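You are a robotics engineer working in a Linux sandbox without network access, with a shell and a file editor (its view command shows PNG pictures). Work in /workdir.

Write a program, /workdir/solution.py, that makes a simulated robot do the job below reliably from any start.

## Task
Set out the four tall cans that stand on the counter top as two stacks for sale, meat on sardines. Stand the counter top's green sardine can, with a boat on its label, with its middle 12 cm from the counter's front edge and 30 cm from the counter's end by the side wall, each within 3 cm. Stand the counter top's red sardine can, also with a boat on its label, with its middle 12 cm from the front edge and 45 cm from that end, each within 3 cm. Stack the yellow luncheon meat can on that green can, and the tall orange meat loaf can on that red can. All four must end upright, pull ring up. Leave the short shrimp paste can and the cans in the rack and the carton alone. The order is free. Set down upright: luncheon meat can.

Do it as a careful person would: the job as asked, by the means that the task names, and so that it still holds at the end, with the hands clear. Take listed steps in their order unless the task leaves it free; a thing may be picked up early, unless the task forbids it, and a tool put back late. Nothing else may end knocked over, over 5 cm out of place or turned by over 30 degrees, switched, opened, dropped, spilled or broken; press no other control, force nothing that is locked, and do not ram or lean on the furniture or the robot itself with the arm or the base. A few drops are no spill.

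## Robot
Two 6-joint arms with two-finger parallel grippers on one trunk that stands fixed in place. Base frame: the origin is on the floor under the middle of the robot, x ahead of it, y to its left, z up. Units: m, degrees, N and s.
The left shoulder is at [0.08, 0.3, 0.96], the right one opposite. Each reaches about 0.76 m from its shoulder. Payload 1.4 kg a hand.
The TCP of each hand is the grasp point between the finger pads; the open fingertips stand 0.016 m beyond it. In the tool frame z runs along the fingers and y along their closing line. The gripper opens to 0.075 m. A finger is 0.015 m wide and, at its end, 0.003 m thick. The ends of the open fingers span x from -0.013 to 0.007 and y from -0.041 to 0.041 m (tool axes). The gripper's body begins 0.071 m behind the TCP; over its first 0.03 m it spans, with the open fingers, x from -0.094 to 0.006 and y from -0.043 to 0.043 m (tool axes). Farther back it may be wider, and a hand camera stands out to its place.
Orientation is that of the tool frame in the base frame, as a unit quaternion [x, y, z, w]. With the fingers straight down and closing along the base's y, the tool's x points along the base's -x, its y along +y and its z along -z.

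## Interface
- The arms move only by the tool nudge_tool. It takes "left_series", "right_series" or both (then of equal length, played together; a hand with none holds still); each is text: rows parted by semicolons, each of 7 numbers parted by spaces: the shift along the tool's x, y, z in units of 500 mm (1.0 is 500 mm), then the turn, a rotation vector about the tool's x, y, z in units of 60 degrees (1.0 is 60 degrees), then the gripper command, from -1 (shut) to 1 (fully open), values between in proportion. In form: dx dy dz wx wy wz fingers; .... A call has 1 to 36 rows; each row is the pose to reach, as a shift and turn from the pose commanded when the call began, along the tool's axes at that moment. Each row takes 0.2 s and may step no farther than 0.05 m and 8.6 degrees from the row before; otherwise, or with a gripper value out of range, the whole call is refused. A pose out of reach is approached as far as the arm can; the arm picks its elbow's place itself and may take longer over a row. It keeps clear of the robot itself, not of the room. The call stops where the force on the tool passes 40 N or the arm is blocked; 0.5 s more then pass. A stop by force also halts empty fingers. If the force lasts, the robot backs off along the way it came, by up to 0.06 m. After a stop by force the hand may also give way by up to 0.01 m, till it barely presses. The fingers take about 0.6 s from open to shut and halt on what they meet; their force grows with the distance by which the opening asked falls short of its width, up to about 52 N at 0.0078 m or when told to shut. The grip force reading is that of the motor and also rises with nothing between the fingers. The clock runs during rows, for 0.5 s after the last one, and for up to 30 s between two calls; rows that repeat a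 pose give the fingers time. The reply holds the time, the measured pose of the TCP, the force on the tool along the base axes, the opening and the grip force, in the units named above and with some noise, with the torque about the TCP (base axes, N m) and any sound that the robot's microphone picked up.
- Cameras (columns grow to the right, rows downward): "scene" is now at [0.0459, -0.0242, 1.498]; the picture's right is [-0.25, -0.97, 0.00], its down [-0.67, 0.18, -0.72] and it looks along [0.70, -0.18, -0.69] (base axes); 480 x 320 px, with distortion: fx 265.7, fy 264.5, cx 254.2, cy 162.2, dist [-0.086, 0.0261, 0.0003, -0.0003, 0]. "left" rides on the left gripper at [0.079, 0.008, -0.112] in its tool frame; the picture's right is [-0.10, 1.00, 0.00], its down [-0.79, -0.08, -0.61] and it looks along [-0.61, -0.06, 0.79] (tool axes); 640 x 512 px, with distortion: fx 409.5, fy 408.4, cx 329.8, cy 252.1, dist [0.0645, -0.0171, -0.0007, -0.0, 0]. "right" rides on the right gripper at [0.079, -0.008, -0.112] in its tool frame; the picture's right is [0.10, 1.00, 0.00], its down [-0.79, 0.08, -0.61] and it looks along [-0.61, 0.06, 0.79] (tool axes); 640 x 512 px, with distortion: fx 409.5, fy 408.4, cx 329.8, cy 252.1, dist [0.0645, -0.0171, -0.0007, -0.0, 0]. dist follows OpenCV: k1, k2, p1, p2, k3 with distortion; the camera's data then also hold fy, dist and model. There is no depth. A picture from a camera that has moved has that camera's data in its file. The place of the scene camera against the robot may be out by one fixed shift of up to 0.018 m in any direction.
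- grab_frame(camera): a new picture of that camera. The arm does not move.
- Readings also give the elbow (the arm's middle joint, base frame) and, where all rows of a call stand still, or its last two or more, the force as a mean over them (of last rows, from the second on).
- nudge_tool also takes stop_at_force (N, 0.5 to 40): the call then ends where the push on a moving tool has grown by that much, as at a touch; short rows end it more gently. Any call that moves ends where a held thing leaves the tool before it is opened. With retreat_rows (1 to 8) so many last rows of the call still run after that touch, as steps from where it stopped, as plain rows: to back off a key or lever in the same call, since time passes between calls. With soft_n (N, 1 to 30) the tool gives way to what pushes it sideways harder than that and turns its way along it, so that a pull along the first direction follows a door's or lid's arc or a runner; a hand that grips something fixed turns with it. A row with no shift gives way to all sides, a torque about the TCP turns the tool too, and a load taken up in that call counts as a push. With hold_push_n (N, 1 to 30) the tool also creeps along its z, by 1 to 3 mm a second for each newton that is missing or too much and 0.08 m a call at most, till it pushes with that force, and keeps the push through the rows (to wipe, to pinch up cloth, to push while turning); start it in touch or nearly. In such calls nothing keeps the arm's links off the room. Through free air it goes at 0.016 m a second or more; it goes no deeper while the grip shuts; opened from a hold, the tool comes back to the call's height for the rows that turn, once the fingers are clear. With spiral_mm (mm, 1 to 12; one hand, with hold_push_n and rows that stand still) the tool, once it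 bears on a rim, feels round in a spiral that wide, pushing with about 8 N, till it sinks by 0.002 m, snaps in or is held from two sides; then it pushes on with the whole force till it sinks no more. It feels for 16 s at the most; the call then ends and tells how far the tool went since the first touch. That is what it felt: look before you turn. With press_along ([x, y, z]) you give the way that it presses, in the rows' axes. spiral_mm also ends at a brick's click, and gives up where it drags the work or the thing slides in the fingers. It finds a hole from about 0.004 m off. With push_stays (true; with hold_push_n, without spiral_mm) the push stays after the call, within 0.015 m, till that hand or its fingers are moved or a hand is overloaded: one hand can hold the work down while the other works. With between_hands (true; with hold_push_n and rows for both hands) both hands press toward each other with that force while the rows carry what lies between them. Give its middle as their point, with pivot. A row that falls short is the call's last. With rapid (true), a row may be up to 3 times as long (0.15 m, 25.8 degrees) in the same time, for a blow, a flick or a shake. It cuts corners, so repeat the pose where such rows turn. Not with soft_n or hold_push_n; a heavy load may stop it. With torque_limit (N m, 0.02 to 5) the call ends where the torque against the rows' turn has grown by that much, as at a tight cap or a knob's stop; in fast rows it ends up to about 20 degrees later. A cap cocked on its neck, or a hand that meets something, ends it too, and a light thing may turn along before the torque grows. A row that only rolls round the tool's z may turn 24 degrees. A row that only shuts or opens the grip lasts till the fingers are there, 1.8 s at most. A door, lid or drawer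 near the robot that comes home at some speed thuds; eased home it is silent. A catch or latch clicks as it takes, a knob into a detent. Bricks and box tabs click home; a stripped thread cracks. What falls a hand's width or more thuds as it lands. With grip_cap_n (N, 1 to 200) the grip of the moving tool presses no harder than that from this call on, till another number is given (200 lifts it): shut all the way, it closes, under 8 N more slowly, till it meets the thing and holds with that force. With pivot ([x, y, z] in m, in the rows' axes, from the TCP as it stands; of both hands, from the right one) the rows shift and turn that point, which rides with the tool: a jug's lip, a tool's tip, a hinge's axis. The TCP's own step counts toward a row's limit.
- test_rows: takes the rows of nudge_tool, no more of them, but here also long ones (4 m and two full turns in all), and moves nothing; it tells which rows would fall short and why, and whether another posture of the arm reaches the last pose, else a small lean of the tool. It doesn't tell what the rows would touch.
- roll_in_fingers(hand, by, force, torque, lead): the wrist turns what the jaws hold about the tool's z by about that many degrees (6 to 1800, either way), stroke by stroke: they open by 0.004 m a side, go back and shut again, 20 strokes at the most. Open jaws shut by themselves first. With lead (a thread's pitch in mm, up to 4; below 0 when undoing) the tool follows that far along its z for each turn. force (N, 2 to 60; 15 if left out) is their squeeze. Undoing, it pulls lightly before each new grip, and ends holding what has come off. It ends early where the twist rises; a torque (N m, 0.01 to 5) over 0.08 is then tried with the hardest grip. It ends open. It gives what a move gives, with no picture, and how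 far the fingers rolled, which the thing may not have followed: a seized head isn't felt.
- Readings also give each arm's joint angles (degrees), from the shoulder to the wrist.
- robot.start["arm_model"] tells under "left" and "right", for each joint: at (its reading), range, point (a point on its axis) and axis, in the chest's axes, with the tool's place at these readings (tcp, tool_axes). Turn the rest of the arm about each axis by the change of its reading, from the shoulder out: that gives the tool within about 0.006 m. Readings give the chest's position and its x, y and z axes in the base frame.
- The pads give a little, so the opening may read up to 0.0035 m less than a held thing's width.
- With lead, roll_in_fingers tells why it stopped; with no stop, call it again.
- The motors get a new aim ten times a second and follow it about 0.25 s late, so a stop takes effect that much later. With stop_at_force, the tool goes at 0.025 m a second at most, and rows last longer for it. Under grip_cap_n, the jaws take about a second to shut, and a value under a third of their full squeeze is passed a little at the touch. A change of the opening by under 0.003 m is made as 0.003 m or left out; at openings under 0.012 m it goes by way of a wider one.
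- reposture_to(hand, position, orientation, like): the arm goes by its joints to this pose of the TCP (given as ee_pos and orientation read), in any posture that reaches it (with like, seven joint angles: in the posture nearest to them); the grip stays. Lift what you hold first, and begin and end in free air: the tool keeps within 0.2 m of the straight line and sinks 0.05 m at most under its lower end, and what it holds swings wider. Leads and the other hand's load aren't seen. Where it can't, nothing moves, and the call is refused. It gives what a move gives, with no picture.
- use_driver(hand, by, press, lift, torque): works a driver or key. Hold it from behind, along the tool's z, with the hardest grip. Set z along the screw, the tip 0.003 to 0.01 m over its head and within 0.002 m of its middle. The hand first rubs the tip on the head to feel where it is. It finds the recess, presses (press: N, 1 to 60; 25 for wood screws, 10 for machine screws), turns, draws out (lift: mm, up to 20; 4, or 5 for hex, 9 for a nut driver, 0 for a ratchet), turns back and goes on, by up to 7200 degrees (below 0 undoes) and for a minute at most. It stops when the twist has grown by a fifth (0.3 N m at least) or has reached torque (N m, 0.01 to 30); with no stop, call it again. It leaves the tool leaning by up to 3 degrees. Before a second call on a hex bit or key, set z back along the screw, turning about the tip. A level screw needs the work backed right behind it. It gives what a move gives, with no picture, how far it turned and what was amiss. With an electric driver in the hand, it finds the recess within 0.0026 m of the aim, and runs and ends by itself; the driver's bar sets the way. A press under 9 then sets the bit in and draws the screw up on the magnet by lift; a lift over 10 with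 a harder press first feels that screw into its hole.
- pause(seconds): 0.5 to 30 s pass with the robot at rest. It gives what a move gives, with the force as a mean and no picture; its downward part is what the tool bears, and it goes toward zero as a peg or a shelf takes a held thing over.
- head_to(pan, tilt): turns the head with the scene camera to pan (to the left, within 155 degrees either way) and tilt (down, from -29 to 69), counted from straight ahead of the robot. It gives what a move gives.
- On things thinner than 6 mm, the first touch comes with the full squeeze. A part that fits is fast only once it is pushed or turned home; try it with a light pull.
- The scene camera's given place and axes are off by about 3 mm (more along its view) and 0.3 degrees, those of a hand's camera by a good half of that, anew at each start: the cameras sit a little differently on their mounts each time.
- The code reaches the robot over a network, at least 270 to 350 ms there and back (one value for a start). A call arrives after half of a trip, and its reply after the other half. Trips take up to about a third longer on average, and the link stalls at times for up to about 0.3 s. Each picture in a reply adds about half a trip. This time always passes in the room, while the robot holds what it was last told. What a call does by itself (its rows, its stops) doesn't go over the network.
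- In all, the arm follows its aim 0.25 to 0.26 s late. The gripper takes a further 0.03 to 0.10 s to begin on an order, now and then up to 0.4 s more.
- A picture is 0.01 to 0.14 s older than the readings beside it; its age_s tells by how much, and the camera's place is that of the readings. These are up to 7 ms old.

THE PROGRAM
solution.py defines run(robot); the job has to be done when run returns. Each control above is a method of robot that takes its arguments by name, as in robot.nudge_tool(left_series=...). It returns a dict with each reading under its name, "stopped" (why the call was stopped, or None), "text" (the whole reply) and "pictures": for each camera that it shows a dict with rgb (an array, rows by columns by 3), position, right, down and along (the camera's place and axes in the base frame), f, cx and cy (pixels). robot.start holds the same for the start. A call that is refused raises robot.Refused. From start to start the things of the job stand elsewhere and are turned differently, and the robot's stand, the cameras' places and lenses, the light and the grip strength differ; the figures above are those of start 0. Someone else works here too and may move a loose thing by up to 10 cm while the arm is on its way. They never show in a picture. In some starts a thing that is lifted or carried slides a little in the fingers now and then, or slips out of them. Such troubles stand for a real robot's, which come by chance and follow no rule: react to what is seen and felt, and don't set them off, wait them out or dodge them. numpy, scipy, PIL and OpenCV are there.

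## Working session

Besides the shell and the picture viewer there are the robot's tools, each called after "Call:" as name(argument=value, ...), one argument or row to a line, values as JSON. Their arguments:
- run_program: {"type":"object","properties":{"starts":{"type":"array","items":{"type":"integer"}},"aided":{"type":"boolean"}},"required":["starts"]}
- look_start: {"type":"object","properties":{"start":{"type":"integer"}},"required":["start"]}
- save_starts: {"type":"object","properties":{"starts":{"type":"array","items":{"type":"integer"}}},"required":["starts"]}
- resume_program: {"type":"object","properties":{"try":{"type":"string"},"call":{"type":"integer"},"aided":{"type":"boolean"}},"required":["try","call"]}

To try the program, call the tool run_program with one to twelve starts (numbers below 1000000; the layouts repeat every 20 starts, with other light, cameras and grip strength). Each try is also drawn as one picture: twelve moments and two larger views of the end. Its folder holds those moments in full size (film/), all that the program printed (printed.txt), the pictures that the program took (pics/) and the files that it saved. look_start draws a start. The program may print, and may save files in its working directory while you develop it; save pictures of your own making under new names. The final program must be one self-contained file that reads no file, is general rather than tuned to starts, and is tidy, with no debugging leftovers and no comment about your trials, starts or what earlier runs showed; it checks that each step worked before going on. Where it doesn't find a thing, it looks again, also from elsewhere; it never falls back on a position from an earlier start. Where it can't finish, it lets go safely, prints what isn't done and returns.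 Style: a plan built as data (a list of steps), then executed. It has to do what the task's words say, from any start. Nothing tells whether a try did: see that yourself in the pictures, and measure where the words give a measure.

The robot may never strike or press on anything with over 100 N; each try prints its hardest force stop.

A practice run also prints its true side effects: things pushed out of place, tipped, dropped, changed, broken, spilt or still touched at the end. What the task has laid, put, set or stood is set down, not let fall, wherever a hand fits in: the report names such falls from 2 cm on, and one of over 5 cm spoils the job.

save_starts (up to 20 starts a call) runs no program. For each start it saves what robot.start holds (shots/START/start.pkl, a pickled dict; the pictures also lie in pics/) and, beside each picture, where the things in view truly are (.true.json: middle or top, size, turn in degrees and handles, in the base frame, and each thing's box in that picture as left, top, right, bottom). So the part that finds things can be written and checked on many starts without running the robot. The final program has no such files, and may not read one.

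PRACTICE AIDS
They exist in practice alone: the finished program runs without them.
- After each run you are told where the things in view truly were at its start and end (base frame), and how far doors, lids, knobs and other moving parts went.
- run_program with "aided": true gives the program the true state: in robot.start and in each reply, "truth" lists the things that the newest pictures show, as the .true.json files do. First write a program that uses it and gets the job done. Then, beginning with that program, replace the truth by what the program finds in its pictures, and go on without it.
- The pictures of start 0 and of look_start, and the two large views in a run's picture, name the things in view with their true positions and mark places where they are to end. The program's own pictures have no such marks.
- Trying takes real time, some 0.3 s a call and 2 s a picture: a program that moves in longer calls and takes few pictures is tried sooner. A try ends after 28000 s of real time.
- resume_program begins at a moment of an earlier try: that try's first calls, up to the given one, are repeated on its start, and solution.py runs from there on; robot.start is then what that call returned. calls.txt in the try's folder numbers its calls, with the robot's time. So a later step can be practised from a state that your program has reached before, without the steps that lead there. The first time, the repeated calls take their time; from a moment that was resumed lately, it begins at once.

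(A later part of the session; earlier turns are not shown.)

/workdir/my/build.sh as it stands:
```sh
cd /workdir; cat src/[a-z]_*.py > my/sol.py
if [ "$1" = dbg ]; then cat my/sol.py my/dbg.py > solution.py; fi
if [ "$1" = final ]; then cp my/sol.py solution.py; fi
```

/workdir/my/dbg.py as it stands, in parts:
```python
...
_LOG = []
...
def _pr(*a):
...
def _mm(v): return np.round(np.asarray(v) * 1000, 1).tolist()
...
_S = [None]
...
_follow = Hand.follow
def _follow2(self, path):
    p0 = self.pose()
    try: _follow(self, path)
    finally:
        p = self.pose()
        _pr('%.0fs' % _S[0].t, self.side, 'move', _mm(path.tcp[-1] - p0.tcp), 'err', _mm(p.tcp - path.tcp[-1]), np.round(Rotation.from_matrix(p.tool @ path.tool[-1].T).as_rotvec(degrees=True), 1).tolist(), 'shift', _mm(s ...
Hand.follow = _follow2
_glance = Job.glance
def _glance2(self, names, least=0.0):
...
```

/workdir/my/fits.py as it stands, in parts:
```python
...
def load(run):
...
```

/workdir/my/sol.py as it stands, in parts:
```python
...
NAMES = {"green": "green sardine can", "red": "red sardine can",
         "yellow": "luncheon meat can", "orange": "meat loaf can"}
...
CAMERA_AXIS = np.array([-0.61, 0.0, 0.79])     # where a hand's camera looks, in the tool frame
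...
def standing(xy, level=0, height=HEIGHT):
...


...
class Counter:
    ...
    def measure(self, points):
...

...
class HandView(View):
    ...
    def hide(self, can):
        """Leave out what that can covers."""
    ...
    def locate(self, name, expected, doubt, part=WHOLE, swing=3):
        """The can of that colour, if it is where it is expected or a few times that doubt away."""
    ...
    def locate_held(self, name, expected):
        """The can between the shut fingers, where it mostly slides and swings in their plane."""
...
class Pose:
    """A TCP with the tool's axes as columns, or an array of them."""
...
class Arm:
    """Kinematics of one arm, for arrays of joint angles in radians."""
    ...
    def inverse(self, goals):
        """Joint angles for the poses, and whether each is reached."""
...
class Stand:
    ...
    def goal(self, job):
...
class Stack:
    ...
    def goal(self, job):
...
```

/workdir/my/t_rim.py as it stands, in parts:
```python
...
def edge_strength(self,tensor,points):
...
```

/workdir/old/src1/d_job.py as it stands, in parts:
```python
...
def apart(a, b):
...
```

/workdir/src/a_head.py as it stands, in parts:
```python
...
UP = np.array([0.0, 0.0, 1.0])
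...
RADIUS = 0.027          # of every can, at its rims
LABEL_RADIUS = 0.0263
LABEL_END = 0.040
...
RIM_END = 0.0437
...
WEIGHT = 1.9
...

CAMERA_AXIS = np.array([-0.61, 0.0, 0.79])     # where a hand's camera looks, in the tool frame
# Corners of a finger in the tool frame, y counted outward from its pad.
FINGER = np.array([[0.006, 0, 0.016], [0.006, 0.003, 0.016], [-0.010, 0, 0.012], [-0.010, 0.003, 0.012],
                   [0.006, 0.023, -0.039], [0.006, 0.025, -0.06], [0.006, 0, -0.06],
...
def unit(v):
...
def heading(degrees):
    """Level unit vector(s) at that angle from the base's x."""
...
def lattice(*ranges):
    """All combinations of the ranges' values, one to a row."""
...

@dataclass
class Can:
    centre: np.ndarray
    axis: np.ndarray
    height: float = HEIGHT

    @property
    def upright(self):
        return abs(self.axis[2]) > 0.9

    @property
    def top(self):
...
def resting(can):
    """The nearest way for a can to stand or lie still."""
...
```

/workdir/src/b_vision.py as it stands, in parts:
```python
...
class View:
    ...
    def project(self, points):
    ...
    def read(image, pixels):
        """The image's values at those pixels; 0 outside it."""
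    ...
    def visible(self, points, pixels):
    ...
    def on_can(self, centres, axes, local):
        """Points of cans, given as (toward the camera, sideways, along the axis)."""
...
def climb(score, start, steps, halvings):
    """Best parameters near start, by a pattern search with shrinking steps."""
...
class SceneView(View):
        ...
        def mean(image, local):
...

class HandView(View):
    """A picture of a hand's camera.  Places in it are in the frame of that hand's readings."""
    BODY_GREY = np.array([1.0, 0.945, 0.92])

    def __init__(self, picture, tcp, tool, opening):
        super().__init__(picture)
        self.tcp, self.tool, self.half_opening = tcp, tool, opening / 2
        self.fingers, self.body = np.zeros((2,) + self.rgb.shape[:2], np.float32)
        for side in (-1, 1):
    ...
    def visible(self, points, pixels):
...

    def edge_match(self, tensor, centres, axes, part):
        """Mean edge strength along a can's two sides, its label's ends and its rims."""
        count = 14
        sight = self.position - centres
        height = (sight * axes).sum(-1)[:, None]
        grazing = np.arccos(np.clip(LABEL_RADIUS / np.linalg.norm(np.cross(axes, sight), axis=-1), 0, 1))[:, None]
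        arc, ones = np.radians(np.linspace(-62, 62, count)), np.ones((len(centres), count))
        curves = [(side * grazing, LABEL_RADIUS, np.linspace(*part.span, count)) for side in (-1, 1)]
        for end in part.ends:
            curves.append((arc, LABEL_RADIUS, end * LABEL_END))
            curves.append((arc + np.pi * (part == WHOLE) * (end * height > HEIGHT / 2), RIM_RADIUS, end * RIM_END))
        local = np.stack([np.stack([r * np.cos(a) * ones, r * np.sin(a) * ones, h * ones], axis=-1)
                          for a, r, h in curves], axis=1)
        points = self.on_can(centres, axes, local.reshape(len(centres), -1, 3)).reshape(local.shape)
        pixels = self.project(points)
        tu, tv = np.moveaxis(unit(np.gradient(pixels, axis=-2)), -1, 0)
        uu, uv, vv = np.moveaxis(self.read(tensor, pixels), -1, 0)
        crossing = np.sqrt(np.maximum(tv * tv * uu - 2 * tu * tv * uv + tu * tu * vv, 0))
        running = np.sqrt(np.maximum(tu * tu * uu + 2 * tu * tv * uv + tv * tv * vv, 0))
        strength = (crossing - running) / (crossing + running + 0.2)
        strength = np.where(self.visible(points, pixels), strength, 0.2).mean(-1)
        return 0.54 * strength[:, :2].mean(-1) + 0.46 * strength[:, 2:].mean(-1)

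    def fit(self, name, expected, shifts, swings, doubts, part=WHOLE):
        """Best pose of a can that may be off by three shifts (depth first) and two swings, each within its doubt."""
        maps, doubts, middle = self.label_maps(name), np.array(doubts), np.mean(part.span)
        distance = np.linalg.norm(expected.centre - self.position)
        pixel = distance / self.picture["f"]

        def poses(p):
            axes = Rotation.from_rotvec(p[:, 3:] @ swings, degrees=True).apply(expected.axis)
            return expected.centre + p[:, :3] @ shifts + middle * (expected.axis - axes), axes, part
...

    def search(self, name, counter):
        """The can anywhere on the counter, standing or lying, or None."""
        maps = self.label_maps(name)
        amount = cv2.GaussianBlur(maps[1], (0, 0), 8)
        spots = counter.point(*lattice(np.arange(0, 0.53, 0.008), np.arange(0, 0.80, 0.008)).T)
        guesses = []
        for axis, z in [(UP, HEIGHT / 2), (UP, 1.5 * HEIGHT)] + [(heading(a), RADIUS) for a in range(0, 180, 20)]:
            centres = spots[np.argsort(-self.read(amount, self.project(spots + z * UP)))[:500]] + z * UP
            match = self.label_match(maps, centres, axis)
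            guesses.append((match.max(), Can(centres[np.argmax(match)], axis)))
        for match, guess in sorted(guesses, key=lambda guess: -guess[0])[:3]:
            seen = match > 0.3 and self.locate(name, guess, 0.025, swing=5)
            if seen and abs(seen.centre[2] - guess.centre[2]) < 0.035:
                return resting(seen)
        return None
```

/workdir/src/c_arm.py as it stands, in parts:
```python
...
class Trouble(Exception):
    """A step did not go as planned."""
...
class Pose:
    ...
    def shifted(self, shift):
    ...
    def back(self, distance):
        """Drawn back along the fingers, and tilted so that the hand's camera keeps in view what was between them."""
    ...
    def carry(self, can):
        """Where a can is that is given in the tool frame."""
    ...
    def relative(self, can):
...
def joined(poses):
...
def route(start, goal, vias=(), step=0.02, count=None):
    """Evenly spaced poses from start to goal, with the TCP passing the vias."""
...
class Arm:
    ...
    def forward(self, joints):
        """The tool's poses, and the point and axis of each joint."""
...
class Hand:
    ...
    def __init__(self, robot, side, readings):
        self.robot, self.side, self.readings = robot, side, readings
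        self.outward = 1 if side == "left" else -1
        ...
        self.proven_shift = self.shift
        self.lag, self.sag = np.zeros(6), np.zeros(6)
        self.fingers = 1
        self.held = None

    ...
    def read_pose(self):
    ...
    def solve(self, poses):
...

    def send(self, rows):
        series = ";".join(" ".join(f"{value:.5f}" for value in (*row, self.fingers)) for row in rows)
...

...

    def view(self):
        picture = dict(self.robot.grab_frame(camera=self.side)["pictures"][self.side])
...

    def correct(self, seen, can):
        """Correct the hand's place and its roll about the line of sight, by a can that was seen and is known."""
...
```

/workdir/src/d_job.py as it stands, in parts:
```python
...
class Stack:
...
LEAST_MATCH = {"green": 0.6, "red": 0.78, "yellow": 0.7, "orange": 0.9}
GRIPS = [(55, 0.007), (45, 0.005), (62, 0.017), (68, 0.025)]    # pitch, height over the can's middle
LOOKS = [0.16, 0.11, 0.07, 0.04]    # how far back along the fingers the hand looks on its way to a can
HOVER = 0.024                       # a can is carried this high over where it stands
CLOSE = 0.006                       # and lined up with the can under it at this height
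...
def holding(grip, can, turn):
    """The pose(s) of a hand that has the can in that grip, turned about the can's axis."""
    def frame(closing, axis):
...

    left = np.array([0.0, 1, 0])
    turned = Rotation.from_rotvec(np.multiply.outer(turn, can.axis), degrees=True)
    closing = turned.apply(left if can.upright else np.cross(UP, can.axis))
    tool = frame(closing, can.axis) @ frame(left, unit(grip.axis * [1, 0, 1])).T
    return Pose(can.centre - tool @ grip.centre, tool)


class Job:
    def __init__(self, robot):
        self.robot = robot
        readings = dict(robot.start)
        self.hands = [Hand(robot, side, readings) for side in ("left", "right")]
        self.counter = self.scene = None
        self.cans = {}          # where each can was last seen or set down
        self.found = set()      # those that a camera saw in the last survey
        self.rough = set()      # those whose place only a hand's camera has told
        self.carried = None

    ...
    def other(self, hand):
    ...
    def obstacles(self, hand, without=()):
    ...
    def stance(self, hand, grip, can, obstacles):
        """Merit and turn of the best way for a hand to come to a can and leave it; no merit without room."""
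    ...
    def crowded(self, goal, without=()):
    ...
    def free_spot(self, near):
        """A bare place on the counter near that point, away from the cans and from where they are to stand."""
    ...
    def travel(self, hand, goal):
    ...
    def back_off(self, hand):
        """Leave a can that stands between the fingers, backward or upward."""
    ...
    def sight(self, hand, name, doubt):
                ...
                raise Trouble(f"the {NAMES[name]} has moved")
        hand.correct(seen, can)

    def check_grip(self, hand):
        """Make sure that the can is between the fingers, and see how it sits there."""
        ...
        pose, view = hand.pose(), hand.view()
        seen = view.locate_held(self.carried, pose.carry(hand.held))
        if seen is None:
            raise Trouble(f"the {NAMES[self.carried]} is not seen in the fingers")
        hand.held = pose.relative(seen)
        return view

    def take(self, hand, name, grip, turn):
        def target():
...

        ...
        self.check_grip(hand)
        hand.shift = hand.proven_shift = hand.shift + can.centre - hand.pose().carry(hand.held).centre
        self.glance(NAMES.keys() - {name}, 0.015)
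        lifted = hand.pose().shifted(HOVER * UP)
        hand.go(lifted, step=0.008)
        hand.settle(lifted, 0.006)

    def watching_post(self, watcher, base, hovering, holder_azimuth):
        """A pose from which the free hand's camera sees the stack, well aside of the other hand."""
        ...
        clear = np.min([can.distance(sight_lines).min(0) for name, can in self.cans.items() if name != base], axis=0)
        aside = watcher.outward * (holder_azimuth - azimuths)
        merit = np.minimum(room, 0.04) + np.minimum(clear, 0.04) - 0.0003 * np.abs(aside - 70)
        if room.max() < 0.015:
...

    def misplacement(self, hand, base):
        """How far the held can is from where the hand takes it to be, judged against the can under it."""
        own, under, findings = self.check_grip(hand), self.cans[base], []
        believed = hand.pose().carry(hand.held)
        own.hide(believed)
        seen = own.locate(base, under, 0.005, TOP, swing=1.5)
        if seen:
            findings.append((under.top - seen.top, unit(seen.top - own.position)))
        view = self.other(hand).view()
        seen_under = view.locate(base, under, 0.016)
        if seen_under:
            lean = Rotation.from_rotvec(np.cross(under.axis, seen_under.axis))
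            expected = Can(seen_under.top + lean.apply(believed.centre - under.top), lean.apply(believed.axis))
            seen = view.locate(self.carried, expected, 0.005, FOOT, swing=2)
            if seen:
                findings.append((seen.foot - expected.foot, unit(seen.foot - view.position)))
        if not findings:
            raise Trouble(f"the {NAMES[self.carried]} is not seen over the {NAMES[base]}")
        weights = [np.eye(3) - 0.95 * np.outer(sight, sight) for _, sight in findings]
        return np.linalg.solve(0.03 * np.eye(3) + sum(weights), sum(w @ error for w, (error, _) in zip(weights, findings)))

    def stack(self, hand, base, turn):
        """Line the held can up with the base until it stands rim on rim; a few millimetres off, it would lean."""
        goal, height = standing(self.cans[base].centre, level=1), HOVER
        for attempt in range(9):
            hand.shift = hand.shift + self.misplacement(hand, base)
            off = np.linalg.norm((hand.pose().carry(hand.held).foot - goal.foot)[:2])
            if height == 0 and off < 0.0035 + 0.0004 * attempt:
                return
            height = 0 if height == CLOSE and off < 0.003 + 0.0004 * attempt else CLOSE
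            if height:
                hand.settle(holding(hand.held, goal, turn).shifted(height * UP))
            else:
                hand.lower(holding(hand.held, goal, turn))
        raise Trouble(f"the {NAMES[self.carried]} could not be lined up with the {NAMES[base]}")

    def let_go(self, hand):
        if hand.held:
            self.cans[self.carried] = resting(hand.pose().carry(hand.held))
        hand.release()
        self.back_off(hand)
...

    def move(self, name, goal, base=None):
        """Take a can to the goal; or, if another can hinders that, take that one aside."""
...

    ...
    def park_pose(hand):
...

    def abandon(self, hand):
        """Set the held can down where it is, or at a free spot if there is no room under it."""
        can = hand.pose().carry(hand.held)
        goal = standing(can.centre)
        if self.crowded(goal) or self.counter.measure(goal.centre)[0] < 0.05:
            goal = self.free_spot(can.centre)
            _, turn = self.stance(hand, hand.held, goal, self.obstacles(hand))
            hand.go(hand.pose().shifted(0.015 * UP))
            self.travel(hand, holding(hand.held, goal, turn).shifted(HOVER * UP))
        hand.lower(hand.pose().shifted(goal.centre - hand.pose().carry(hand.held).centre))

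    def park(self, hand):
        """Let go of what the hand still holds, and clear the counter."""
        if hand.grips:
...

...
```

```bash
cd /workdir && cat > my/t_fric.py <<'E'
import sys,pickle; sys.path.insert(0,'my')
from sol import *
np.set_printoptions(precision=2,suppress=True,linewidth=200)
run,side=sys.argv[1:3]
s=int(run.split('start')[1])
st=pickle.load(open(f'shots/{s%20}/start.pkl','rb'))
arm=Arm(st['arm_model'][side],np.array(st['chest position']))
L=pickle.load(open(f'runs/{run}/log.pkl','rb'))
cmd=Pose(np.array(st[side+'_ee_pos']),Rotation.from_quat(st[side+'_orientation']).as_matrix())
prev=None
for name,kw,rep in L:
    if name=='nudge_tool' and side+'_series' in kw:
        rows=np.array([[float(v) for v in r.split()] for r in kw[side+'_series'].split(';')])
        P=Pose(cmd.tcp+rows[:,:3]*0.5@cmd.tool.T,cmd.tool@Rotation.from_rotvec(rows[:,3:6]*60,degrees=True).as_matrix())
        cmd=P[-1]
        J=arm.inverse(P)[0]
        meas=Pose(np.array([rep[side+'_ee_pos']]),Rotation.from_quat([rep[side+'_orientation']]).as_matrix())
        jm=arm.inverse(meas)[0][0]
        if prev is not None:
            print('%4.0f'%rep['time_s'],'op %.3f'%rep[side+'_opening'],'dcmd',np.degrees(J[-1]-prev[0]),'dmeas',np.degrees(jm-prev[1]),'cmd-meas',np.degrees(J[-1]-jm))
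        prev=J[-1],jm
E
python my/t_fric.py 008_start0 left
```

```text
   6 op 0.075 dcmd [-21.52 -41.26  15.58 -26.71 -20.87 -15.54] dmeas [-20.83 -41.2   15.05 -26.11 -20.01 -15.14] cmd-meas [-0.77 -0.23  0.25 -0.11 -0.86 -0.36]
  74 op 0.075 dcmd [ 16.28  73.01 -61.89  13.43 -16.14 -32.06] dmeas [ 14.96  71.83 -60.48  12.64 -16.9  -32.52] cmd-meas [ 0.55  0.95 -1.17  0.68 -0.1   0.1 ]
  79 op 0.075 dcmd [  5.17  -5.39  16.99 -18.46   1.55   7.06] dmeas [  5.23  -3.51  14.81 -16.44   0.96   6.15] cmd-meas [ 0.49 -0.93  1.01 -1.33  0.48  1.02]
  82 op 0.075 dcmd [ 3.01  3.17  1.22 -8.54  0.55  4.62] dmeas [ 3.18  1.6   1.65 -8.93  0.93  5.15] cmd-meas [ 0.33  0.63  0.58 -0.94  0.1   0.49]
  85 op 0.075 dcmd [ 2.01  3.48 -1.58 -5.16 -0.74  2.73] dmeas [ 2.25  3.22  0.01 -5.9  -0.01  2.92] cmd-meas [ 0.09  0.89 -1.01 -0.2  -0.63  0.3 ]
  89 op 0.075 dcmd [ 2.43  5.32 -3.25 -5.57  0.92  3.79] dmeas [ 2.38  5.68 -4.19 -4.77  0.22  3.37] cmd-meas [ 0.14  0.53 -0.07 -1.    0.07  0.72]
  91 op 0.053 dcmd [0. 0. 0. 0. 0. 0.] dmeas [ 0.03  0.02  0.05 -0.9  -0.07  0.65] cmd-meas [ 0.11  0.51 -0.12 -0.11  0.14  0.07]
  97 op 0.053 dcmd [-0.   -0.44 -6.53  5.23 -0.6  -0.  ] dmeas [-0.03  0.27 -5.96  5.82  0.06  0.07] cmd-meas [ 0.14 -0.2  -0.69 -0.7  -0.52  0.  ]
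 102 op 0.053 dcmd [ 18.84 -29.31  45.23 -27.4   32.9   27.58] dmeas [ 18.69 -28.21  43.74 -27.67  32.5   26.91] cmd-meas [ 0.29 -1.3   0.79 -0.42 -0.11  0.67]
 107 op 0.053 dcmd [ 0.43  3.15 -7.18 11.79  0.3   0.34] dmeas [ 0.27  1.47 -5.86 10.06 -0.    0.62] cmd-meas [ 0.45  0.39 -0.53  1.31  0.19  0.38]
 108 op 0.053 dcmd [ 0.17  0.68  1.37 -0.87  0.36 -0.74] dmeas [ 0.31  0.06 -0.   -0.05  0.57 -0.22] cmd-meas [ 0.31  1.01  0.84  0.48 -0.03 -0.13]
 110 op 0.075 dcmd [0. 0. 0. 0. 0. 0.] dmeas [-0.06 -0.05  0.75 -0.33 -0.15 -0.08] cmd-meas [ 0.36  1.06  0.09  0.81  0.12 -0.05]
 113 op 0.075 dcmd [ -0.08   3.32 -30.62  27.05  -0.06  -0.05] dmeas [  0.17   3.88 -30.19  27.42   0.17  -0.18] cmd-meas [ 0.12  0.5  -0.33  0.44 -0.11  0.08]
 116 op 0.075 dcmd [-47.76 -60.95  47.24  12.7  -18.69 -13.15] dmeas [-47.73 -60.28  46.62  12.74 -18.49 -12.84] cmd-meas [ 0.09 -0.16  0.29  0.41 -0.31 -0.23]
 147 op 0.075 dcmd [ 54.19  47.08 -16.63 -30.59   7.78   4.5 ] dmeas [ 54.39  46.52 -15.62 -30.25   8.21   4.8 ] cmd-meas [-0.11  0.4  -0.72  0.07 -0.74 -0.53]
 226 op 0.075 dcmd [-56.08 -46.69  14.79  31.65  -8.83  -6.17] dmeas [-55.53 -46.16  14.88  30.98  -8.68  -6.3 ] cmd-meas [-0.66 -0.13 -0.81  0.74 -0.9  -0.4 ]
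 235 op 0.075 dcmd [ 25.21  90.33 -86.26  24.76 -18.67 -39.5 ] dmeas [ 24.21  88.65 -84.39  24.05 -19.16 -39.9 ] cmd-meas [ 0.34  1.55 -2.68  1.46 -0.41 -0.  ]
 239 op 0.075 dcmd [  3.97  -5.72  18.94 -20.    -0.29   6.49] dmeas [  4.05  -2.48  14.29 -17.31  -0.38   5.98] cmd-meas [ 0.26 -1.69  1.96 -1.23 -0.32  0.5 ]
 242 op 0.075 dcmd [ 3.11  1.15  4.1  -9.13  0.07  5.  ] dmeas [  3.18  -0.57   6.14 -10.05   0.05   5.31] cmd-meas [ 0.2   0.04 -0.08 -0.31 -0.3   0.18]
 245 op 0.075 dcmd [ 2.19  2.69 -1.91 -5.32  0.04  3.22] dmeas [ 2.23  2.21 -2.35 -5.42 -0.15  3.36] cmd-meas [ 0.15  0.53  0.36 -0.21 -0.11  0.04]
 248 op 0.075 dcmd [0.05 0.52 2.06 1.3  0.54 0.09] dmeas [ 0.02  1.2   1.55  1.76  0.25 -0.12] cmd-meas [ 0.18 -0.16  0.88 -0.67  0.18  0.25]
 250 op 0.075 dcmd [ 2.78  3.22 -2.31 -9.59  0.2   4.58] dmeas [ 2.92  2.09 -1.07 -9.92  0.33  4.4 ] cmd-meas [ 0.04  0.97 -0.37 -0.33  0.05  0.43]
 251 op 0.075 dcmd [-0.5   1.   -0.07  2.18 -0.86  0.21] dmeas [-0.32  0.74 -0.21  1.88 -0.36  0.27] cmd-meas [-0.14  1.23 -0.24 -0.03 -0.46  0.37]
 254 op 0.053 dcmd [0. 0. 0. 0. 0. 0.] dmeas [-0.04  0.29 -0.   -0.02 -0.15  0.09] cmd-meas [-0.1   0.94 -0.23 -0.01 -0.31  0.28]
 259 op 0.053 dcmd [-0.    1.29 -9.85  6.05 -0.73 -0.01] dmeas [-0.08  1.38 -7.42  5.53 -0.24  0.3 ] cmd-meas [-0.02  0.85 -2.66  0.5  -0.8  -0.03]
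 270 op 0.053 dcmd [ 12.24 -42.89  48.92 -21.91  39.22  34.48] dmeas [ 12.1  -40.85  46.68 -19.44  38.28  34.39] cmd-meas [ 0.13 -1.19 -0.42 -1.97  0.14  0.07]
 277 op 0.053 dcmd [-0.23 -0.46  2.82 -3.31  0.06  0.08] dmeas [-0.   -0.34  2.63 -3.17  0.2   0.06] cmd-meas [-0.1  -1.31 -0.23 -2.11  0.    0.09]
 284 op 0.053 dcmd [-0.22  1.2   0.32 -0.27 -0.63 -0.04] dmeas [-0.24  0.07  0.83 -0.6  -0.6  -0.03] cmd-meas [-0.08 -0.17 -0.75 -1.79 -0.03  0.08]
 285 op 0.053 dcmd [ 0.55  0.17  0.47 -0.61  0.98  0.05] dmeas [ 0.33  0.03  0.33 -0.47  0.86  0.01] cmd-meas [ 0.14 -0.03 -0.61 -1.92  0.09  0.12]
 286 op 0.053 dcmd [-0.49  0.09  1.11 -1.05 -0.99  0.02] dmeas [-0.26 -0.05  0.73 -1.63 -0.64  0.22] cmd-meas [-0.09  0.12 -0.23 -1.35 -0.26 -0.08]
 294 op 0.075 dcmd [0. 0. 0. 0. 0. 0.] dmeas [ 0.02  0.02  0.1  -1.14  0.03 -0.1 ] cmd-meas [-0.11  0.1  -0.33 -0.21 -0.29  0.02]
 297 op 0.075 dcmd [ -1.13 -15.95   0.13  21.66  -0.6   -1.57] dmeas [ -0.99 -15.15   0.26  20.66  -0.63  -1.27] cmd-meas [-0.25 -0.7  -0.46  0.79 -0.26 -0.29]
 300 op 0.075 dcmd [-45.86 -36.6   21.97  14.71 -16.89 -12.08] dmeas [-46.72 -37.2   21.54  14.83 -17.47 -12.54] cmd-meas [ 0.62 -0.1  -0.03  0.68  0.31  0.17]
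```

```bash
cd /workdir && mkdir -p old/src2 && cp src/*.py old/src2/ && python - <<'E'
import re
p='src/b_vision.py'; s=open(p).read()
old=s[s.index('@dataclass\nclass Part:'):s.index('class HandView(View):')]
s=s.replace(old,'''@dataclass
class Part:
    """The part of a can that a camera sees: a span of the label along its axis, and which ends."""
    span: tuple
    ends: tuple


WHOLE, FOOT = Part((-0.0375, 0.0375), (-1, 1)), Part((-0.039, -0.005), (-1,))


''')
old=s[s.index("        points = self.on_can(centres, axes, local.reshape(len(centres), -1, 3)).reshape(local.shape)"):s.index("    def fit(self")]
s=s.replace(old,'''        points = self.on_can(centres, axes, local.reshape(len(centres), -1, 3)).reshape(local.shape)
        strength, seen = self.edge_strength(tensor, points)
        strength = np.where(seen, strength, 0.2).mean(-1)
        return 0.54 * strength[:, :2].mean(-1) + 0.46 * strength[:, 2:].mean(-1)

''')
s=s.replace('''    def edge_match(self, tensor, centres, axes, part):''','''    def edge_strength(self, tensor, curves):
        """How clearly an edge runs along the curves at each of their points, and which points are in view."""
        pixels = self.project(curves)
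        tu, tv = np.moveaxis(unit(np.gradient(pixels, axis=-2)), -1, 0)
        uu, uv, vv = np.moveaxis(self.read(tensor, pixels), -1, 0)
        crossing = np.sqrt(np.maximum(tv * tv * uu - 2 * tu * tv * uv + tu * tu * vv, 0))
        running = np.sqrt(np.maximum(tu * tu * uu + 2 * tu * tv * uv + tv * tv * vv, 0))
        return (crossing - running) / (crossing + running + 0.2), self.visible(curves, pixels)

    def edge_match(self, tensor, centres, axes, part):''')
s=s.replace('''    def search(self, name, counter):
        """The can anywhere''','''    def locate_rim(self, expected):
        """A standing can of which little more than the top rim is in the picture; good only sideways."""
        along = unit((expected.top - self.position) * [1, 1, 0])
        shifts = np.array([along, np.cross(UP, along), UP])
        half = np.array([heading(np.linspace(75, 130, 16)) * RADIUS + RIM_END * UP,
                         heading(np.linspace(0, 70, 16)) * LABEL_RADIUS + LABEL_END * UP,
                         heading(79) * LABEL_RADIUS + np.outer(np.linspace(0.018, LABEL_END, 16), UP)])
        outline = np.vstack([half, half * [1, -1, 1]])

        def match(p):
            points = self.on_can(expected.centre + p @ shifts, UP, outline.reshape(-1, 3))
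            strength, seen = (values.reshape(len(p), 2, -1) for values in
                              self.edge_strength(self.fine_edges, points.reshape(len(p), *outline.shape)))
            return (((strength * seen).sum(-1) / (seen.sum(-1) + 6)).mean(-1)
                    - 0.008 * ((p / [0.002, 0.005, 0.0015]) ** 2).sum(-1))

        trials = lattice(np.linspace(-0.004, 0.004, 9), np.linspace(-0.012, 0.012, 61), np.linspace(-0.003, 0.003, 7))
        best, quality = climb(match, trials[np.argmax(match(trials))], (0.0005, 0.0002, 0.0005), 2)
        return Can(expected.centre + best @ shifts, UP) if quality > 0.11 else None

    def search(self, name, counter):
        """The can anywhere''')
open(p,'w').write(s)

p='src/c_arm.py'; s=open(p).read()
s=s.replace('''        self.lag, self.sag = np.zeros(6), np.zeros(6)
        self.fingers = 1''','''        self.aim = self.read_pose()
        self.lag, self.bias = np.zeros(6), np.zeros(6)
        self.fingers = 1''')
old=s[s.index('    def send(self, rows):'):s.index('    def view(self):')]
s=s.replace(old,'''    def send(self, aims):
        """Command these poses in turn, and a rest at the last."""
        turns = Rotation.from_matrix(self.aim.tool.T @ aims.tool).as_rotvec(degrees=True)
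        rows = np.c_[(aims.tcp - self.aim.tcp) @ self.aim.tool / 0.5, turns / 60, np.full(len(turns), self.fingers)]
        series = ";".join(" ".join(f"{value:.5f}" for value in row) for row in [*rows, rows[-1]])
        reply = self.robot.nudge_tool(**{self.side + "_series": series})
        self.readings.update(reply)
        self.aim = aims[-1]
        if reply["stopped"]:
            self.aim, self.lag, self.bias = self.read_pose(), np.zeros(6), np.zeros(6)
            raise Trouble(f"the {self.side} hand stopped: {reply['stopped']}")

    def follow(self, path, free=True):
        """Move along the poses, aiming ahead by what friction and the load take from each joint.

        Where the way is free, part of what the arm still misses its goal by is added to later aims.
        """
        joints, _ = self.solve(path)
        poses, points, axes = self.arm.forward(joints)
        sags = np.cross(axes, poses.tcp[:, None] - points)[..., 2] * (WEIGHT if self.held else 0) / self.STIFFNESS
        aims = []
        for before, after, sag in zip(joints, joints[1:], sags[1:]):
            self.lag = np.clip(self.lag + 4 * (after - before), -self.FRICTION_LAG, self.FRICTION_LAG)
            aims.append(after + self.lag + sag + self.bias)
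        aims = self.arm.forward(np.array(aims))[0]
        aims = joined([route(self.aim, aims[0], step=0.04)[1:], aims[1:]])
        for first in range(0, len(aims.tcp), 35):
            self.send(aims[first:first + 35])
        if free:
            missed = joints[-1] - self.solve(joined([self.pose()]))[0][0]
            self.bias = self.bias + 0.6 * missed / max(1, np.abs(missed).max() / np.radians(1.5))
            if np.linalg.norm(self.pose().tcp - path.tcp[-1]) > 0.035:
                raise Trouble(f"the {self.side} hand fell short of its aim")

    def go(self, goal, step=0.015, free=True):
        self.follow(route(self.pose(), goal, step=step), free)

    def settle(self, goal, tolerance=0.002):
        """Make up for what the hand is off the goal, unless something holds it back."""
        before = np.inf
        for _ in range(4):
            off = np.linalg.norm(self.pose().tcp - goal.tcp)
            if off < tolerance or off > max(0.009, 0.9 * before):
                break
            before = off
            self.go(goal)

    def lower(self, resting):
        """Go down in small steps until what the can stands on keeps the hand from following; then ease off."""
        heights = [np.inf, self.pose().tcp[2]]
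        for gap in np.arange(min(0.008, heights[-1] - resting.tcp[2] - 0.004), -0.03, -0.004):
            self.go(resting.shifted(gap * UP), free=False)
            heights.append(self.pose().tcp[2])
            if heights[-3] - heights[-1] < 0.003 and heights[-1] > resting.tcp[2] + gap + 0.005:
                return self.go(self.pose().shifted(-0.002 * UP), free=False)
        raise Trouble("the can met nothing to stand on")

    def set_fingers(self, command):
        self.fingers = command
        self.send(joined([self.aim] * 4))

    def release(self):
        self.held = None
        self.set_fingers(1)

''')
old=s[s.index('    def correct(self, seen, can):'):]
s=s.replace(old,'''    def correct(self, seen, can, axis):
        """Correct the hand's place and its turn about an axis of the tool, by a can that was seen and is known."""
        pose = self.pose()
        turn = 0.75 * (np.cross(seen.axis, can.axis) @ pose.tool @ axis)
        self.twist = self.twist @ Rotation.from_rotvec(turn * axis).as_matrix()
        self.shift = self.shift + can.centre - self.pose().carry(pose.relative(seen)).centre
''')
open(p,'w').write(s)

p='src/a_head.py'; s=open(p).read()
s=s.replace('''CAMERA_AXIS = np.array([-0.61, 0.0, 0.79])     # where a hand's camera looks, in the tool frame
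''','''CAMERA_AXIS = np.array([-0.61, 0.0, 0.79])     # where a hand's camera looks, in the tool frame
CLOSING_AXIS = np.array([0.0, 1.0, 0.0])
''')
open(p,'w').write(s)
E
cat my/t_plan.py my/t_lanes.py | head -80
```

```text
import sys,time,json; sys.path.insert(0,'my')
from sol import *
from t_scene import names
import pickle
for s in range(20):
    class R: start=pickle.load(open(f'shots/{s}/start.pkl','rb'))
    T=json.load(open(f'shots/{s}/pics/000_scene.true.json'))['things']
    fl=[t for t in T if 'front flap' in t['name']]; ct=[t for t in T if t['name']=='counter top']
    c=np.array(ct[0]['top'][:2]) if ct else np.array(fl[0]['centre'][:2])-[0.023,0.25]
    J=Job(R); J.counter=Counter(np.r_[c-[0.282,0.618],0.92],np.array([1.,0,0]),np.array([0,1.,0]))
    for h in J.hands:
        p=J.park_pose(h); h.readings[h.side+'_ee_pos']=p.tcp; h.readings[h.side+'_orientation']=Rotation.from_matrix(p.tool).as_quat()
    J.cans={k:standing(t['centre']) for k,t in names(T).items()}
    o='%2d %s'%(s,c); t0=time.time()
    for st in PLAN:
        g=st.goal(J); m=J.plan_move(st.can,g)
        if m is None: o+='| NONE'; J.cans[st.can]=g; continue
        h,grip,az=m; ob=J.obstacles(h,{st.can})
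        m1,_=J.stance(h,grip,J.cans[st.can],ob); m2,az2=J.stance(h,grip,g,ob)
        o+='| %s p%2.0f az %3.0f %2.0f -> %3.0f %2.0f'%(h.side[0],np.degrees(np.arctan2(-grip.axis[0],-grip.axis[2])),az,m1*1000,az2,m2*1000)
        J.cans[st.can]=g
    print(o,'%.1fs'%(time.time()-t0))
import sys,time,json; sys.path.insert(0,'my')
from sol import *
import sol
from t_scene import names
import pickle
np.set_printoptions(linewidth=200,suppress=True,precision=1)
def setup(s):
    class R: start=pickle.load(open(f'shots/{s}/start.pkl','rb'))
    T=json.load(open(f'shots/{s}/pics/000_scene.true.json'))['things']
    fl=[t for t in T if 'front flap' in t['name']]; ct=[t for t in T if t['name']=='counter top']
    c=np.array(ct[0]['top'][:2]) if ct else np.array(fl[0]['centre'][:2])-[0.023,0.25]
    J=Job(R); J.counter=Counter(np.r_[c-[0.282,0.618],0.92],np.array([1.,0,0]),np.array([0,1.,0]))
    for h in J.hands:
        p=J.park_pose(h); h.readings[h.side+'_ee_pos']=p.tcp; h.readings[h.side+'_orientation']=Rotation.from_matrix(p.tool).as_quat()
    J.cans={k:standing(t['centre']) for k,t in names(T).items()}; J.cans['short']=standing(J.counter.point(0.40,0.38),height=SHORT_HEIGHT)
    return J
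if __name__=='__main__':
  for sink,tl in ((0,0),(0,100),(0.09,80),(0.17,60),(0.26,30),(0.3,0)):
    def back(self,d):
        return Pose(self.tcp-d*(self.tool[...,2]-sink*self.tool[...,0]),self.tool@Rotation.from_rotvec([0,tl*d,0],degrees=True).as_matrix())
    Pose.back=back
    mg=[]
    for d in LOOKS:
        P=holding(grip_at(55,0.014),standing([0,0]),0.).back(d); l=(np.array([-0.027,0,0.92])-P.tcp)@P.tool-[0.079,0,-0.112]
        mg.append(31.1-np.degrees(np.arctan2(l@[0.79,0,0.61],l@[-0.61,0,0.79])))
    M=[];Pt=[]
    for s in range(20):
        J=setup(s)
        for st in PLAN:
            g=st.goal(J)
            if st.base:
                m=J.plan_move(st.can,g)
                if m is None: M.append(-10)
                else: h,grip,az=m; M.append(J.stance(h,grip,J.cans[st.can],J.obstacles(h,{st.can}))[0]*1000); Pt.append(round(np.degrees(np.arctan2(-grip.axis[0],-grip.axis[2]))))
            J.cans[st.can]=g
    print(sink,tl,np.array(mg),'merit',np.percentile(M,[0,10,25,50]),np.unique(Pt,return_counts=True))
```

```bash
cd /workdir && python - <<'E'
p='src/d_job.py'; s=open(p).read()
s=s.replace("GRIPS = [(55, 0.007), (45, 0.005), (62, 0.017), (68, 0.025)]","GRIPS = [(55, 0.007), (47, 0.005), (62, 0.017), (68, 0.025)]")
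s=s.replace('''    left = np.array([0.0, 1, 0])
    turned = Rotation.from_rotvec(np.multiply.outer(turn, can.axis), degrees=True)
    closing = turned.apply(left if can.upright else np.cross(UP, can.axis))
    tool = frame(closing, can.axis) @ frame(left, unit(grip.axis * [1, 0, 1])).T
    return Pose(can.centre - tool @ grip.centre, tool)
''','''    turned = Rotation.from_rotvec(np.multiply.outer(turn, can.axis), degrees=True)
    closing = turned.apply(heading(90) if can.upright else np.cross(UP, can.axis))
    tool = frame(closing, can.axis) @ frame(CLOSING_AXIS, unit(grip.axis * [1, 0, 1])).T
    return Pose(can.centre - tool @ grip.centre, tool)


def seated(pose, held, goal):
    """The pose, shifted so that the held can just touches down at the goal."""
    can = pose.carry(held)
    return pose.shifted(goal.foot - can.foot + RADIUS * np.linalg.norm(can.axis[:2]) * UP)


def swung(pose, held):
    """Whether the held can would lean too much to be set down in that pose."""
    return pose.carry(held).axis[2] < np.cos(np.radians(9))
''')
s=s.replace("        hand.correct(seen, can)\n","        hand.correct(seen, can, CAMERA_AXIS)\n")
old=s[s.index("        seen = view.locate_held(self.carried, pose.carry(hand.held))"):s.index("    def take(self")]
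s=s.replace(old,'''        seen = view.locate_held(self.carried, pose.carry(hand.held))
        if seen:
            hand.held = pose.relative(seen)
        return view

''')
s=s.replace('''        hand.shift = hand.proven_shift = hand.shift + can.centre - hand.pose().carry(hand.held).centre
''','''        hand.correct(hand.pose().carry(hand.held), can, CLOSING_AXIS)
        hand.proven_shift = hand.shift
''')
s=s.replace('''        lifted = hand.pose().shifted(HOVER * UP)
        hand.go(lifted, step=0.008)
        hand.settle(lifted, 0.006)
''','''        hand.go(hand.pose().shifted(HOVER * UP), step=0.008)
''')
s=s.replace('''    def watching_post(self, watcher, base, hovering, holder_azimuth):''','''    def placing(self, hand, goal):
        """The best pose for a hand to set its can down at the goal; the can may lean a little if it has to."""
        for lean in (0, 3, -3, 6, -6):
            grip = Can(hand.held.centre, Rotation.from_rotvec(lean * CLOSING_AXIS, degrees=True).apply(hand.held.axis))
            merit, turn = self.stance(hand, grip, goal, self.obstacles(hand))
            if np.isfinite(merit) and not self.crowded(goal):
                return holding(grip, goal, turn)
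        raise Trouble("there is no room where the can is to go")

    def watching_post(self, watcher, base, hovering):''')
s=s.replace('''        aside = watcher.outward * (holder_azimuth - azimuths)
''','''        aside = watcher.outward * (np.degrees(np.arctan2(hovering.tool[1, 2], hovering.tool[0, 2])) - azimuths)
''')
old=s[s.index("    def misplacement(self"):s.index("    def move(self")]
s=s.replace(old,'''    def misplacement(self, hand, base):
        """How far the held can is from where the hand takes it to be, judged against the can under it.

        Each camera judges well across its line of sight only; the two hands look from different sides.
        """
        own, under = self.check_grip(hand), self.cans[base]
        believed, watching = hand.pose().carry(hand.held), self.other(hand).view()
        seen_under = watching.locate(base, under, 0.016)
        if seen_under is None:
            raise Trouble(f"the {NAMES[base]} is not seen from the side")
        lean = Rotation.from_rotvec(np.cross(under.axis, seen_under.axis))
        expected = Can(seen_under.top + lean.apply(believed.centre - under.top), lean.apply(believed.axis))
        seen = watching.locate(self.carried, expected, 0.005, FOOT, swing=2)
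        if seen is None:
            raise Trouble(f"the {NAMES[self.carried]} is not seen over the {NAMES[base]}")
        sight, error = unit(seen.foot - watching.position), seen.foot - expected.foot
        weight = np.eye(3) - 0.98 * np.outer(sight, sight)
        pull, weight = weight @ error, weight + 0.03 * np.eye(3)
        own.hide(believed)
        rim = own.locate_rim(Can(under.centre - np.linalg.solve(weight, pull), UP))
        if rim:
            side = unit(np.cross(UP, rim.centre - own.position))
            pull, weight = pull + side * (side @ (under.centre - rim.centre)), weight + np.outer(side, side)
        return np.linalg.solve(weight, pull)

    def stack(self, hand, base, pose):
        """Line the held can up with the base and bring it down rim on rim; a few millimetres off, it would lean."""
        goal, descents = standing(self.cans[base].centre, level=1), 0
        for attempt in range(12):
            hand.shift = hand.shift + self.misplacement(hand, base)
            if swung(pose, hand.held):
                raise Trouble(f"the {NAMES[self.carried]} has swung in the fingers")
            off = hand.pose().tcp - seated(hand.pose(), hand.held, goal).tcp
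            aside, gap = np.linalg.norm(off[:2]) - 0.0002 * attempt, off[2]
            if descents and aside < 0.0035 and (gap < 0.002 or descents == 3):
                return
            if aside < (0.0035 if descents else 0.0025) and gap < 2 * CLOSE:
                hand.go(seated(pose, hand.held, goal).shifted(-(0.001 + 0.0025 * descents) * UP), free=False)
                descents += 1
                continue
            if gap < CLOSE / 2:
                hand.go(hand.pose().shifted((CLOSE - gap) * UP), free=False)
            hand.settle(seated(pose, hand.held, goal).shifted(CLOSE * UP))
            descents = 0
        raise Trouble(f"the {NAMES[self.carried]} could not be lined up with the {NAMES[base]}")

    def let_go(self, hand):
        if hand.held:
            self.cans[self.carried] = resting(hand.pose().carry(hand.held))
        hand.release()
        self.back_off(hand)

    def put(self, hand, goal, base=None):
        self.check_grip(hand)
        if base and apart(goal, standing(self.cans[base].centre, level=1)) > 0.01:
            raise Trouble(f"the {NAMES[base]} has moved")
        if base and hand.held.centre @ hand.held.axis < -0.03:
            raise Trouble(f"the {NAMES[self.carried]} has slid too far down in the fingers")
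        for _ in range(3):
            pose = self.placing(hand, goal)
            if base:
                self.travel(self.other(hand), self.watching_post(self.other(hand), base, pose.shifted(HOVER * UP)))
                self.check_grip(hand)
            self.travel(hand, seated(pose, hand.held, goal).shifted(HOVER * UP))
            self.check_grip(hand)
            if not swung(pose, hand.held):
                break
        if base:
            self.stack(hand, base, pose)
        else:
            hand.lower(seated(pose, hand.held, goal))
        self.let_go(hand)

''')
old=s[s.index("    def abandon(self"):s.index("    def park(self")]
s=s.replace(old,'''    def abandon(self, hand):
        """Set the held can down where it is, else at a free spot, else on whatever is under it."""
        hand.go(hand.pose().shifted(0.012 * UP), free=False)
        self.check_grip(hand)
        here = standing(hand.pose().carry(hand.held).centre)
        for goal in [here, self.free_spot(here.centre), self.free_spot(self.park_pose(hand).tcp)]:
            if hand.grips and self.counter.measure(goal.centre)[0] > 0.05 and not self.crowded(goal):
                self.attempt("set the can down there", self.put, hand, goal)
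        if hand.grips:
            here = standing(hand.pose().carry(hand.held).centre)
            hand.lower(seated(hand.pose(), hand.held, standing(here.centre, level=self.crowded(here))))

''')
open(p,'w').write(s)

p='my/dbg.py'; s=open(p).read()
s=s.replace('''def _follow2(self, path):
    p0 = self.pose()
    try: _follow(self, path)''','''def _follow2(self, path, free=True):
    p0 = self.pose()
    try: _follow(self, path, free)''')
s=s.replace("'op', self.opening)\nHand.follow","'op', self.opening, 'bias', np.round(np.degrees(self.bias), 1).tolist(), '' if free else 'NF')\nHand.follow")
s=s.replace("_glance = Job.glance",'''_rim = HandView.locate_rim
def _rim2(self, expected):
    r = _rim(self, expected); S = _S[0]
    _LOG.append(('rim', dict(picture=self.picture, tcp=self.tcp, tool=self.tool, opening=2 * self.half_opening, expected=(expected.centre, expected.axis), body=self.body > 0.5, found=r and (r.centre, r.axis), true=_cp.deepcopy(S.true), t=S.t), None))
    _pr('  rim', _mm(r.centre - expected.centre) if r else 'NONE')
    return r
HandView.locate_rim = _rim2
_glance = Job.glance''')
s=s.replace("'op', self.opening)\n    if c > 0","'op', self.opening, 'twist', np.round(Rotation.from_matrix(self.twist).as_rotvec(degrees=True), 1).tolist())\n    if c > 0")
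open(p,'w').write(s)
E
sh my/build.sh dbg; python my/t_plan.py
```

```text
 0 [0.7 0.2]| r p55 az  30 22 ->  30 22| l p55 az -60 14 -> -30 22| r p55 az  45 12 ->  30 22| l p47 az -30  6 -> -30 22 4.7s
 1 [0.6 0.3]| r p55 az  30 22 ->  30 22| l p55 az -30 22 -> -30 22| r p55 az  68 15 ->  30 22| l p47 az -38  4 -> -30 22 3.2s
 2 [0.6 0.2]| r p55 az  30 22 ->  30 22| l p55 az -30 22 -> -30 22| r p55 az  68 15 ->  30 22| l p55 az -75  6 -> -30 22 3.3s
 3 [0.6 0.3]| r p55 az  30 22 ->  30 22| l p55 az -30 22 -> -30 22| r p55 az  75 14 ->  30 22| l p55 az -68 19 -> -30 22 2.6s
 4 [0.6 0.2]| r p55 az  30 22 ->  30 22| l p55 az -30 22 -> -30 22| r p47 az  52 18 ->  30 22| l p55 az -60 20 -> -30 22 3.8s
 5 [0.6 0.2]| r p55 az  30 22 ->  30 22| l p55 az -30 22 -> -30 22| r p47 az  45  9 ->  30 22| l p62 az -75  8 -> -30 22 4.0s
 6 [0.7 0.3]| r p55 az  30 22 ->  30 22| l p55 az -30 22 -> -30 22| r p62 az  45 13 ->  30 22| l p55 az -52 20 -> -30 22 3.9s
 7 [0.6 0.2]| r p55 az  30 22 ->  30 22| l p55 az -30 22 -> -30 22| r p55 az  68 19 ->  30 22| l p55 az -75  8 -> -30 22 3.2s
 8 [0.6 0.2]| r p55 az  38 21 ->  30 22| l p55 az -30 22 -> -30 22| r p55 az  68 14 ->  30 22| l p55 az -68 19 -> -30 22 2.9s
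 9 [0.6 0.2]| r p55 az  30 22 ->  30 22| l p55 az -30 22 -> -30 22| r p55 az  68 19 ->  30 22| l p55 az -68 14 -> -30 22 3.2s
10 [0.6 0.3]| r p55 az  30 22 ->  30 22| l p55 az -30 22 -> -30 22| r p55 az  75 14 ->  30 22| l p55 az -68 16 -> -30 22 2.4s
11 [0.6 0.2]| r p55 az  30 22 ->  30 22| l p55 az -30 22 -> -30 22| r p55 az  75  9 ->  30 22| l p55 az -68 19 -> -30 22 3.0s
12 [0.6 0.3]| r p55 az  30 22 ->  30 22| l p55 az -30 22 -> -30 22| r p55 az  68 16 ->  30 22| l p47 az -45 15 -> -30 22 2.5s
13 [0.6 0.2]| r p55 az  30 22 ->  30 22| l p55 az -30 22 -> -30 22| r p47 az  52 13 ->  30 22| l p55 az -75 13 -> -30 22 4.6s
14 [0.6 0.2]| r p55 az  30 22 ->  30 22| l p55 az -30 22 -> -30 22| r p55 az  68 17 ->  30 22| l p55 az -75  2 -> -30 22 3.4s
15 [0.6 0.2]| r p55 az  30 22 ->  30 22| l p55 az -30 22 -> -30 22| r p55 az  52 20 ->  30 22| l p55 az -52 20 -> -30 22 4.2s
16 [0.7 0.2]| r p55 az  30 22 ->  30 22| l p55 az -38 21 -> -30 22| r p62 az  68 12 ->  30 22| l p68 az -75  4 -> -30 22 3.7s
17 [0.6 0.3]| r p55 az  38 21 ->  30 22| l p55 az -30 22 -> -30 22| r p55 az  75 11 ->  30 22| l p55 az -68  9 -> -30 22 4.3s
18 [0.6 0.2]| r p55 az  30 22 ->  30 22| l p55 az -30 22 -> -30 22| r p47 az  45  9 ->  30 22| l p55 az -60 20 -> -30 22 5.1s
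19 [0.6 0.2]| r p55 az  45 21 ->  30 22| l p55 az -30 22 -> -30 22| r p55 az  52 20 ->  30 22| l p55 az -52 20 -> -30 22 2.7s
```

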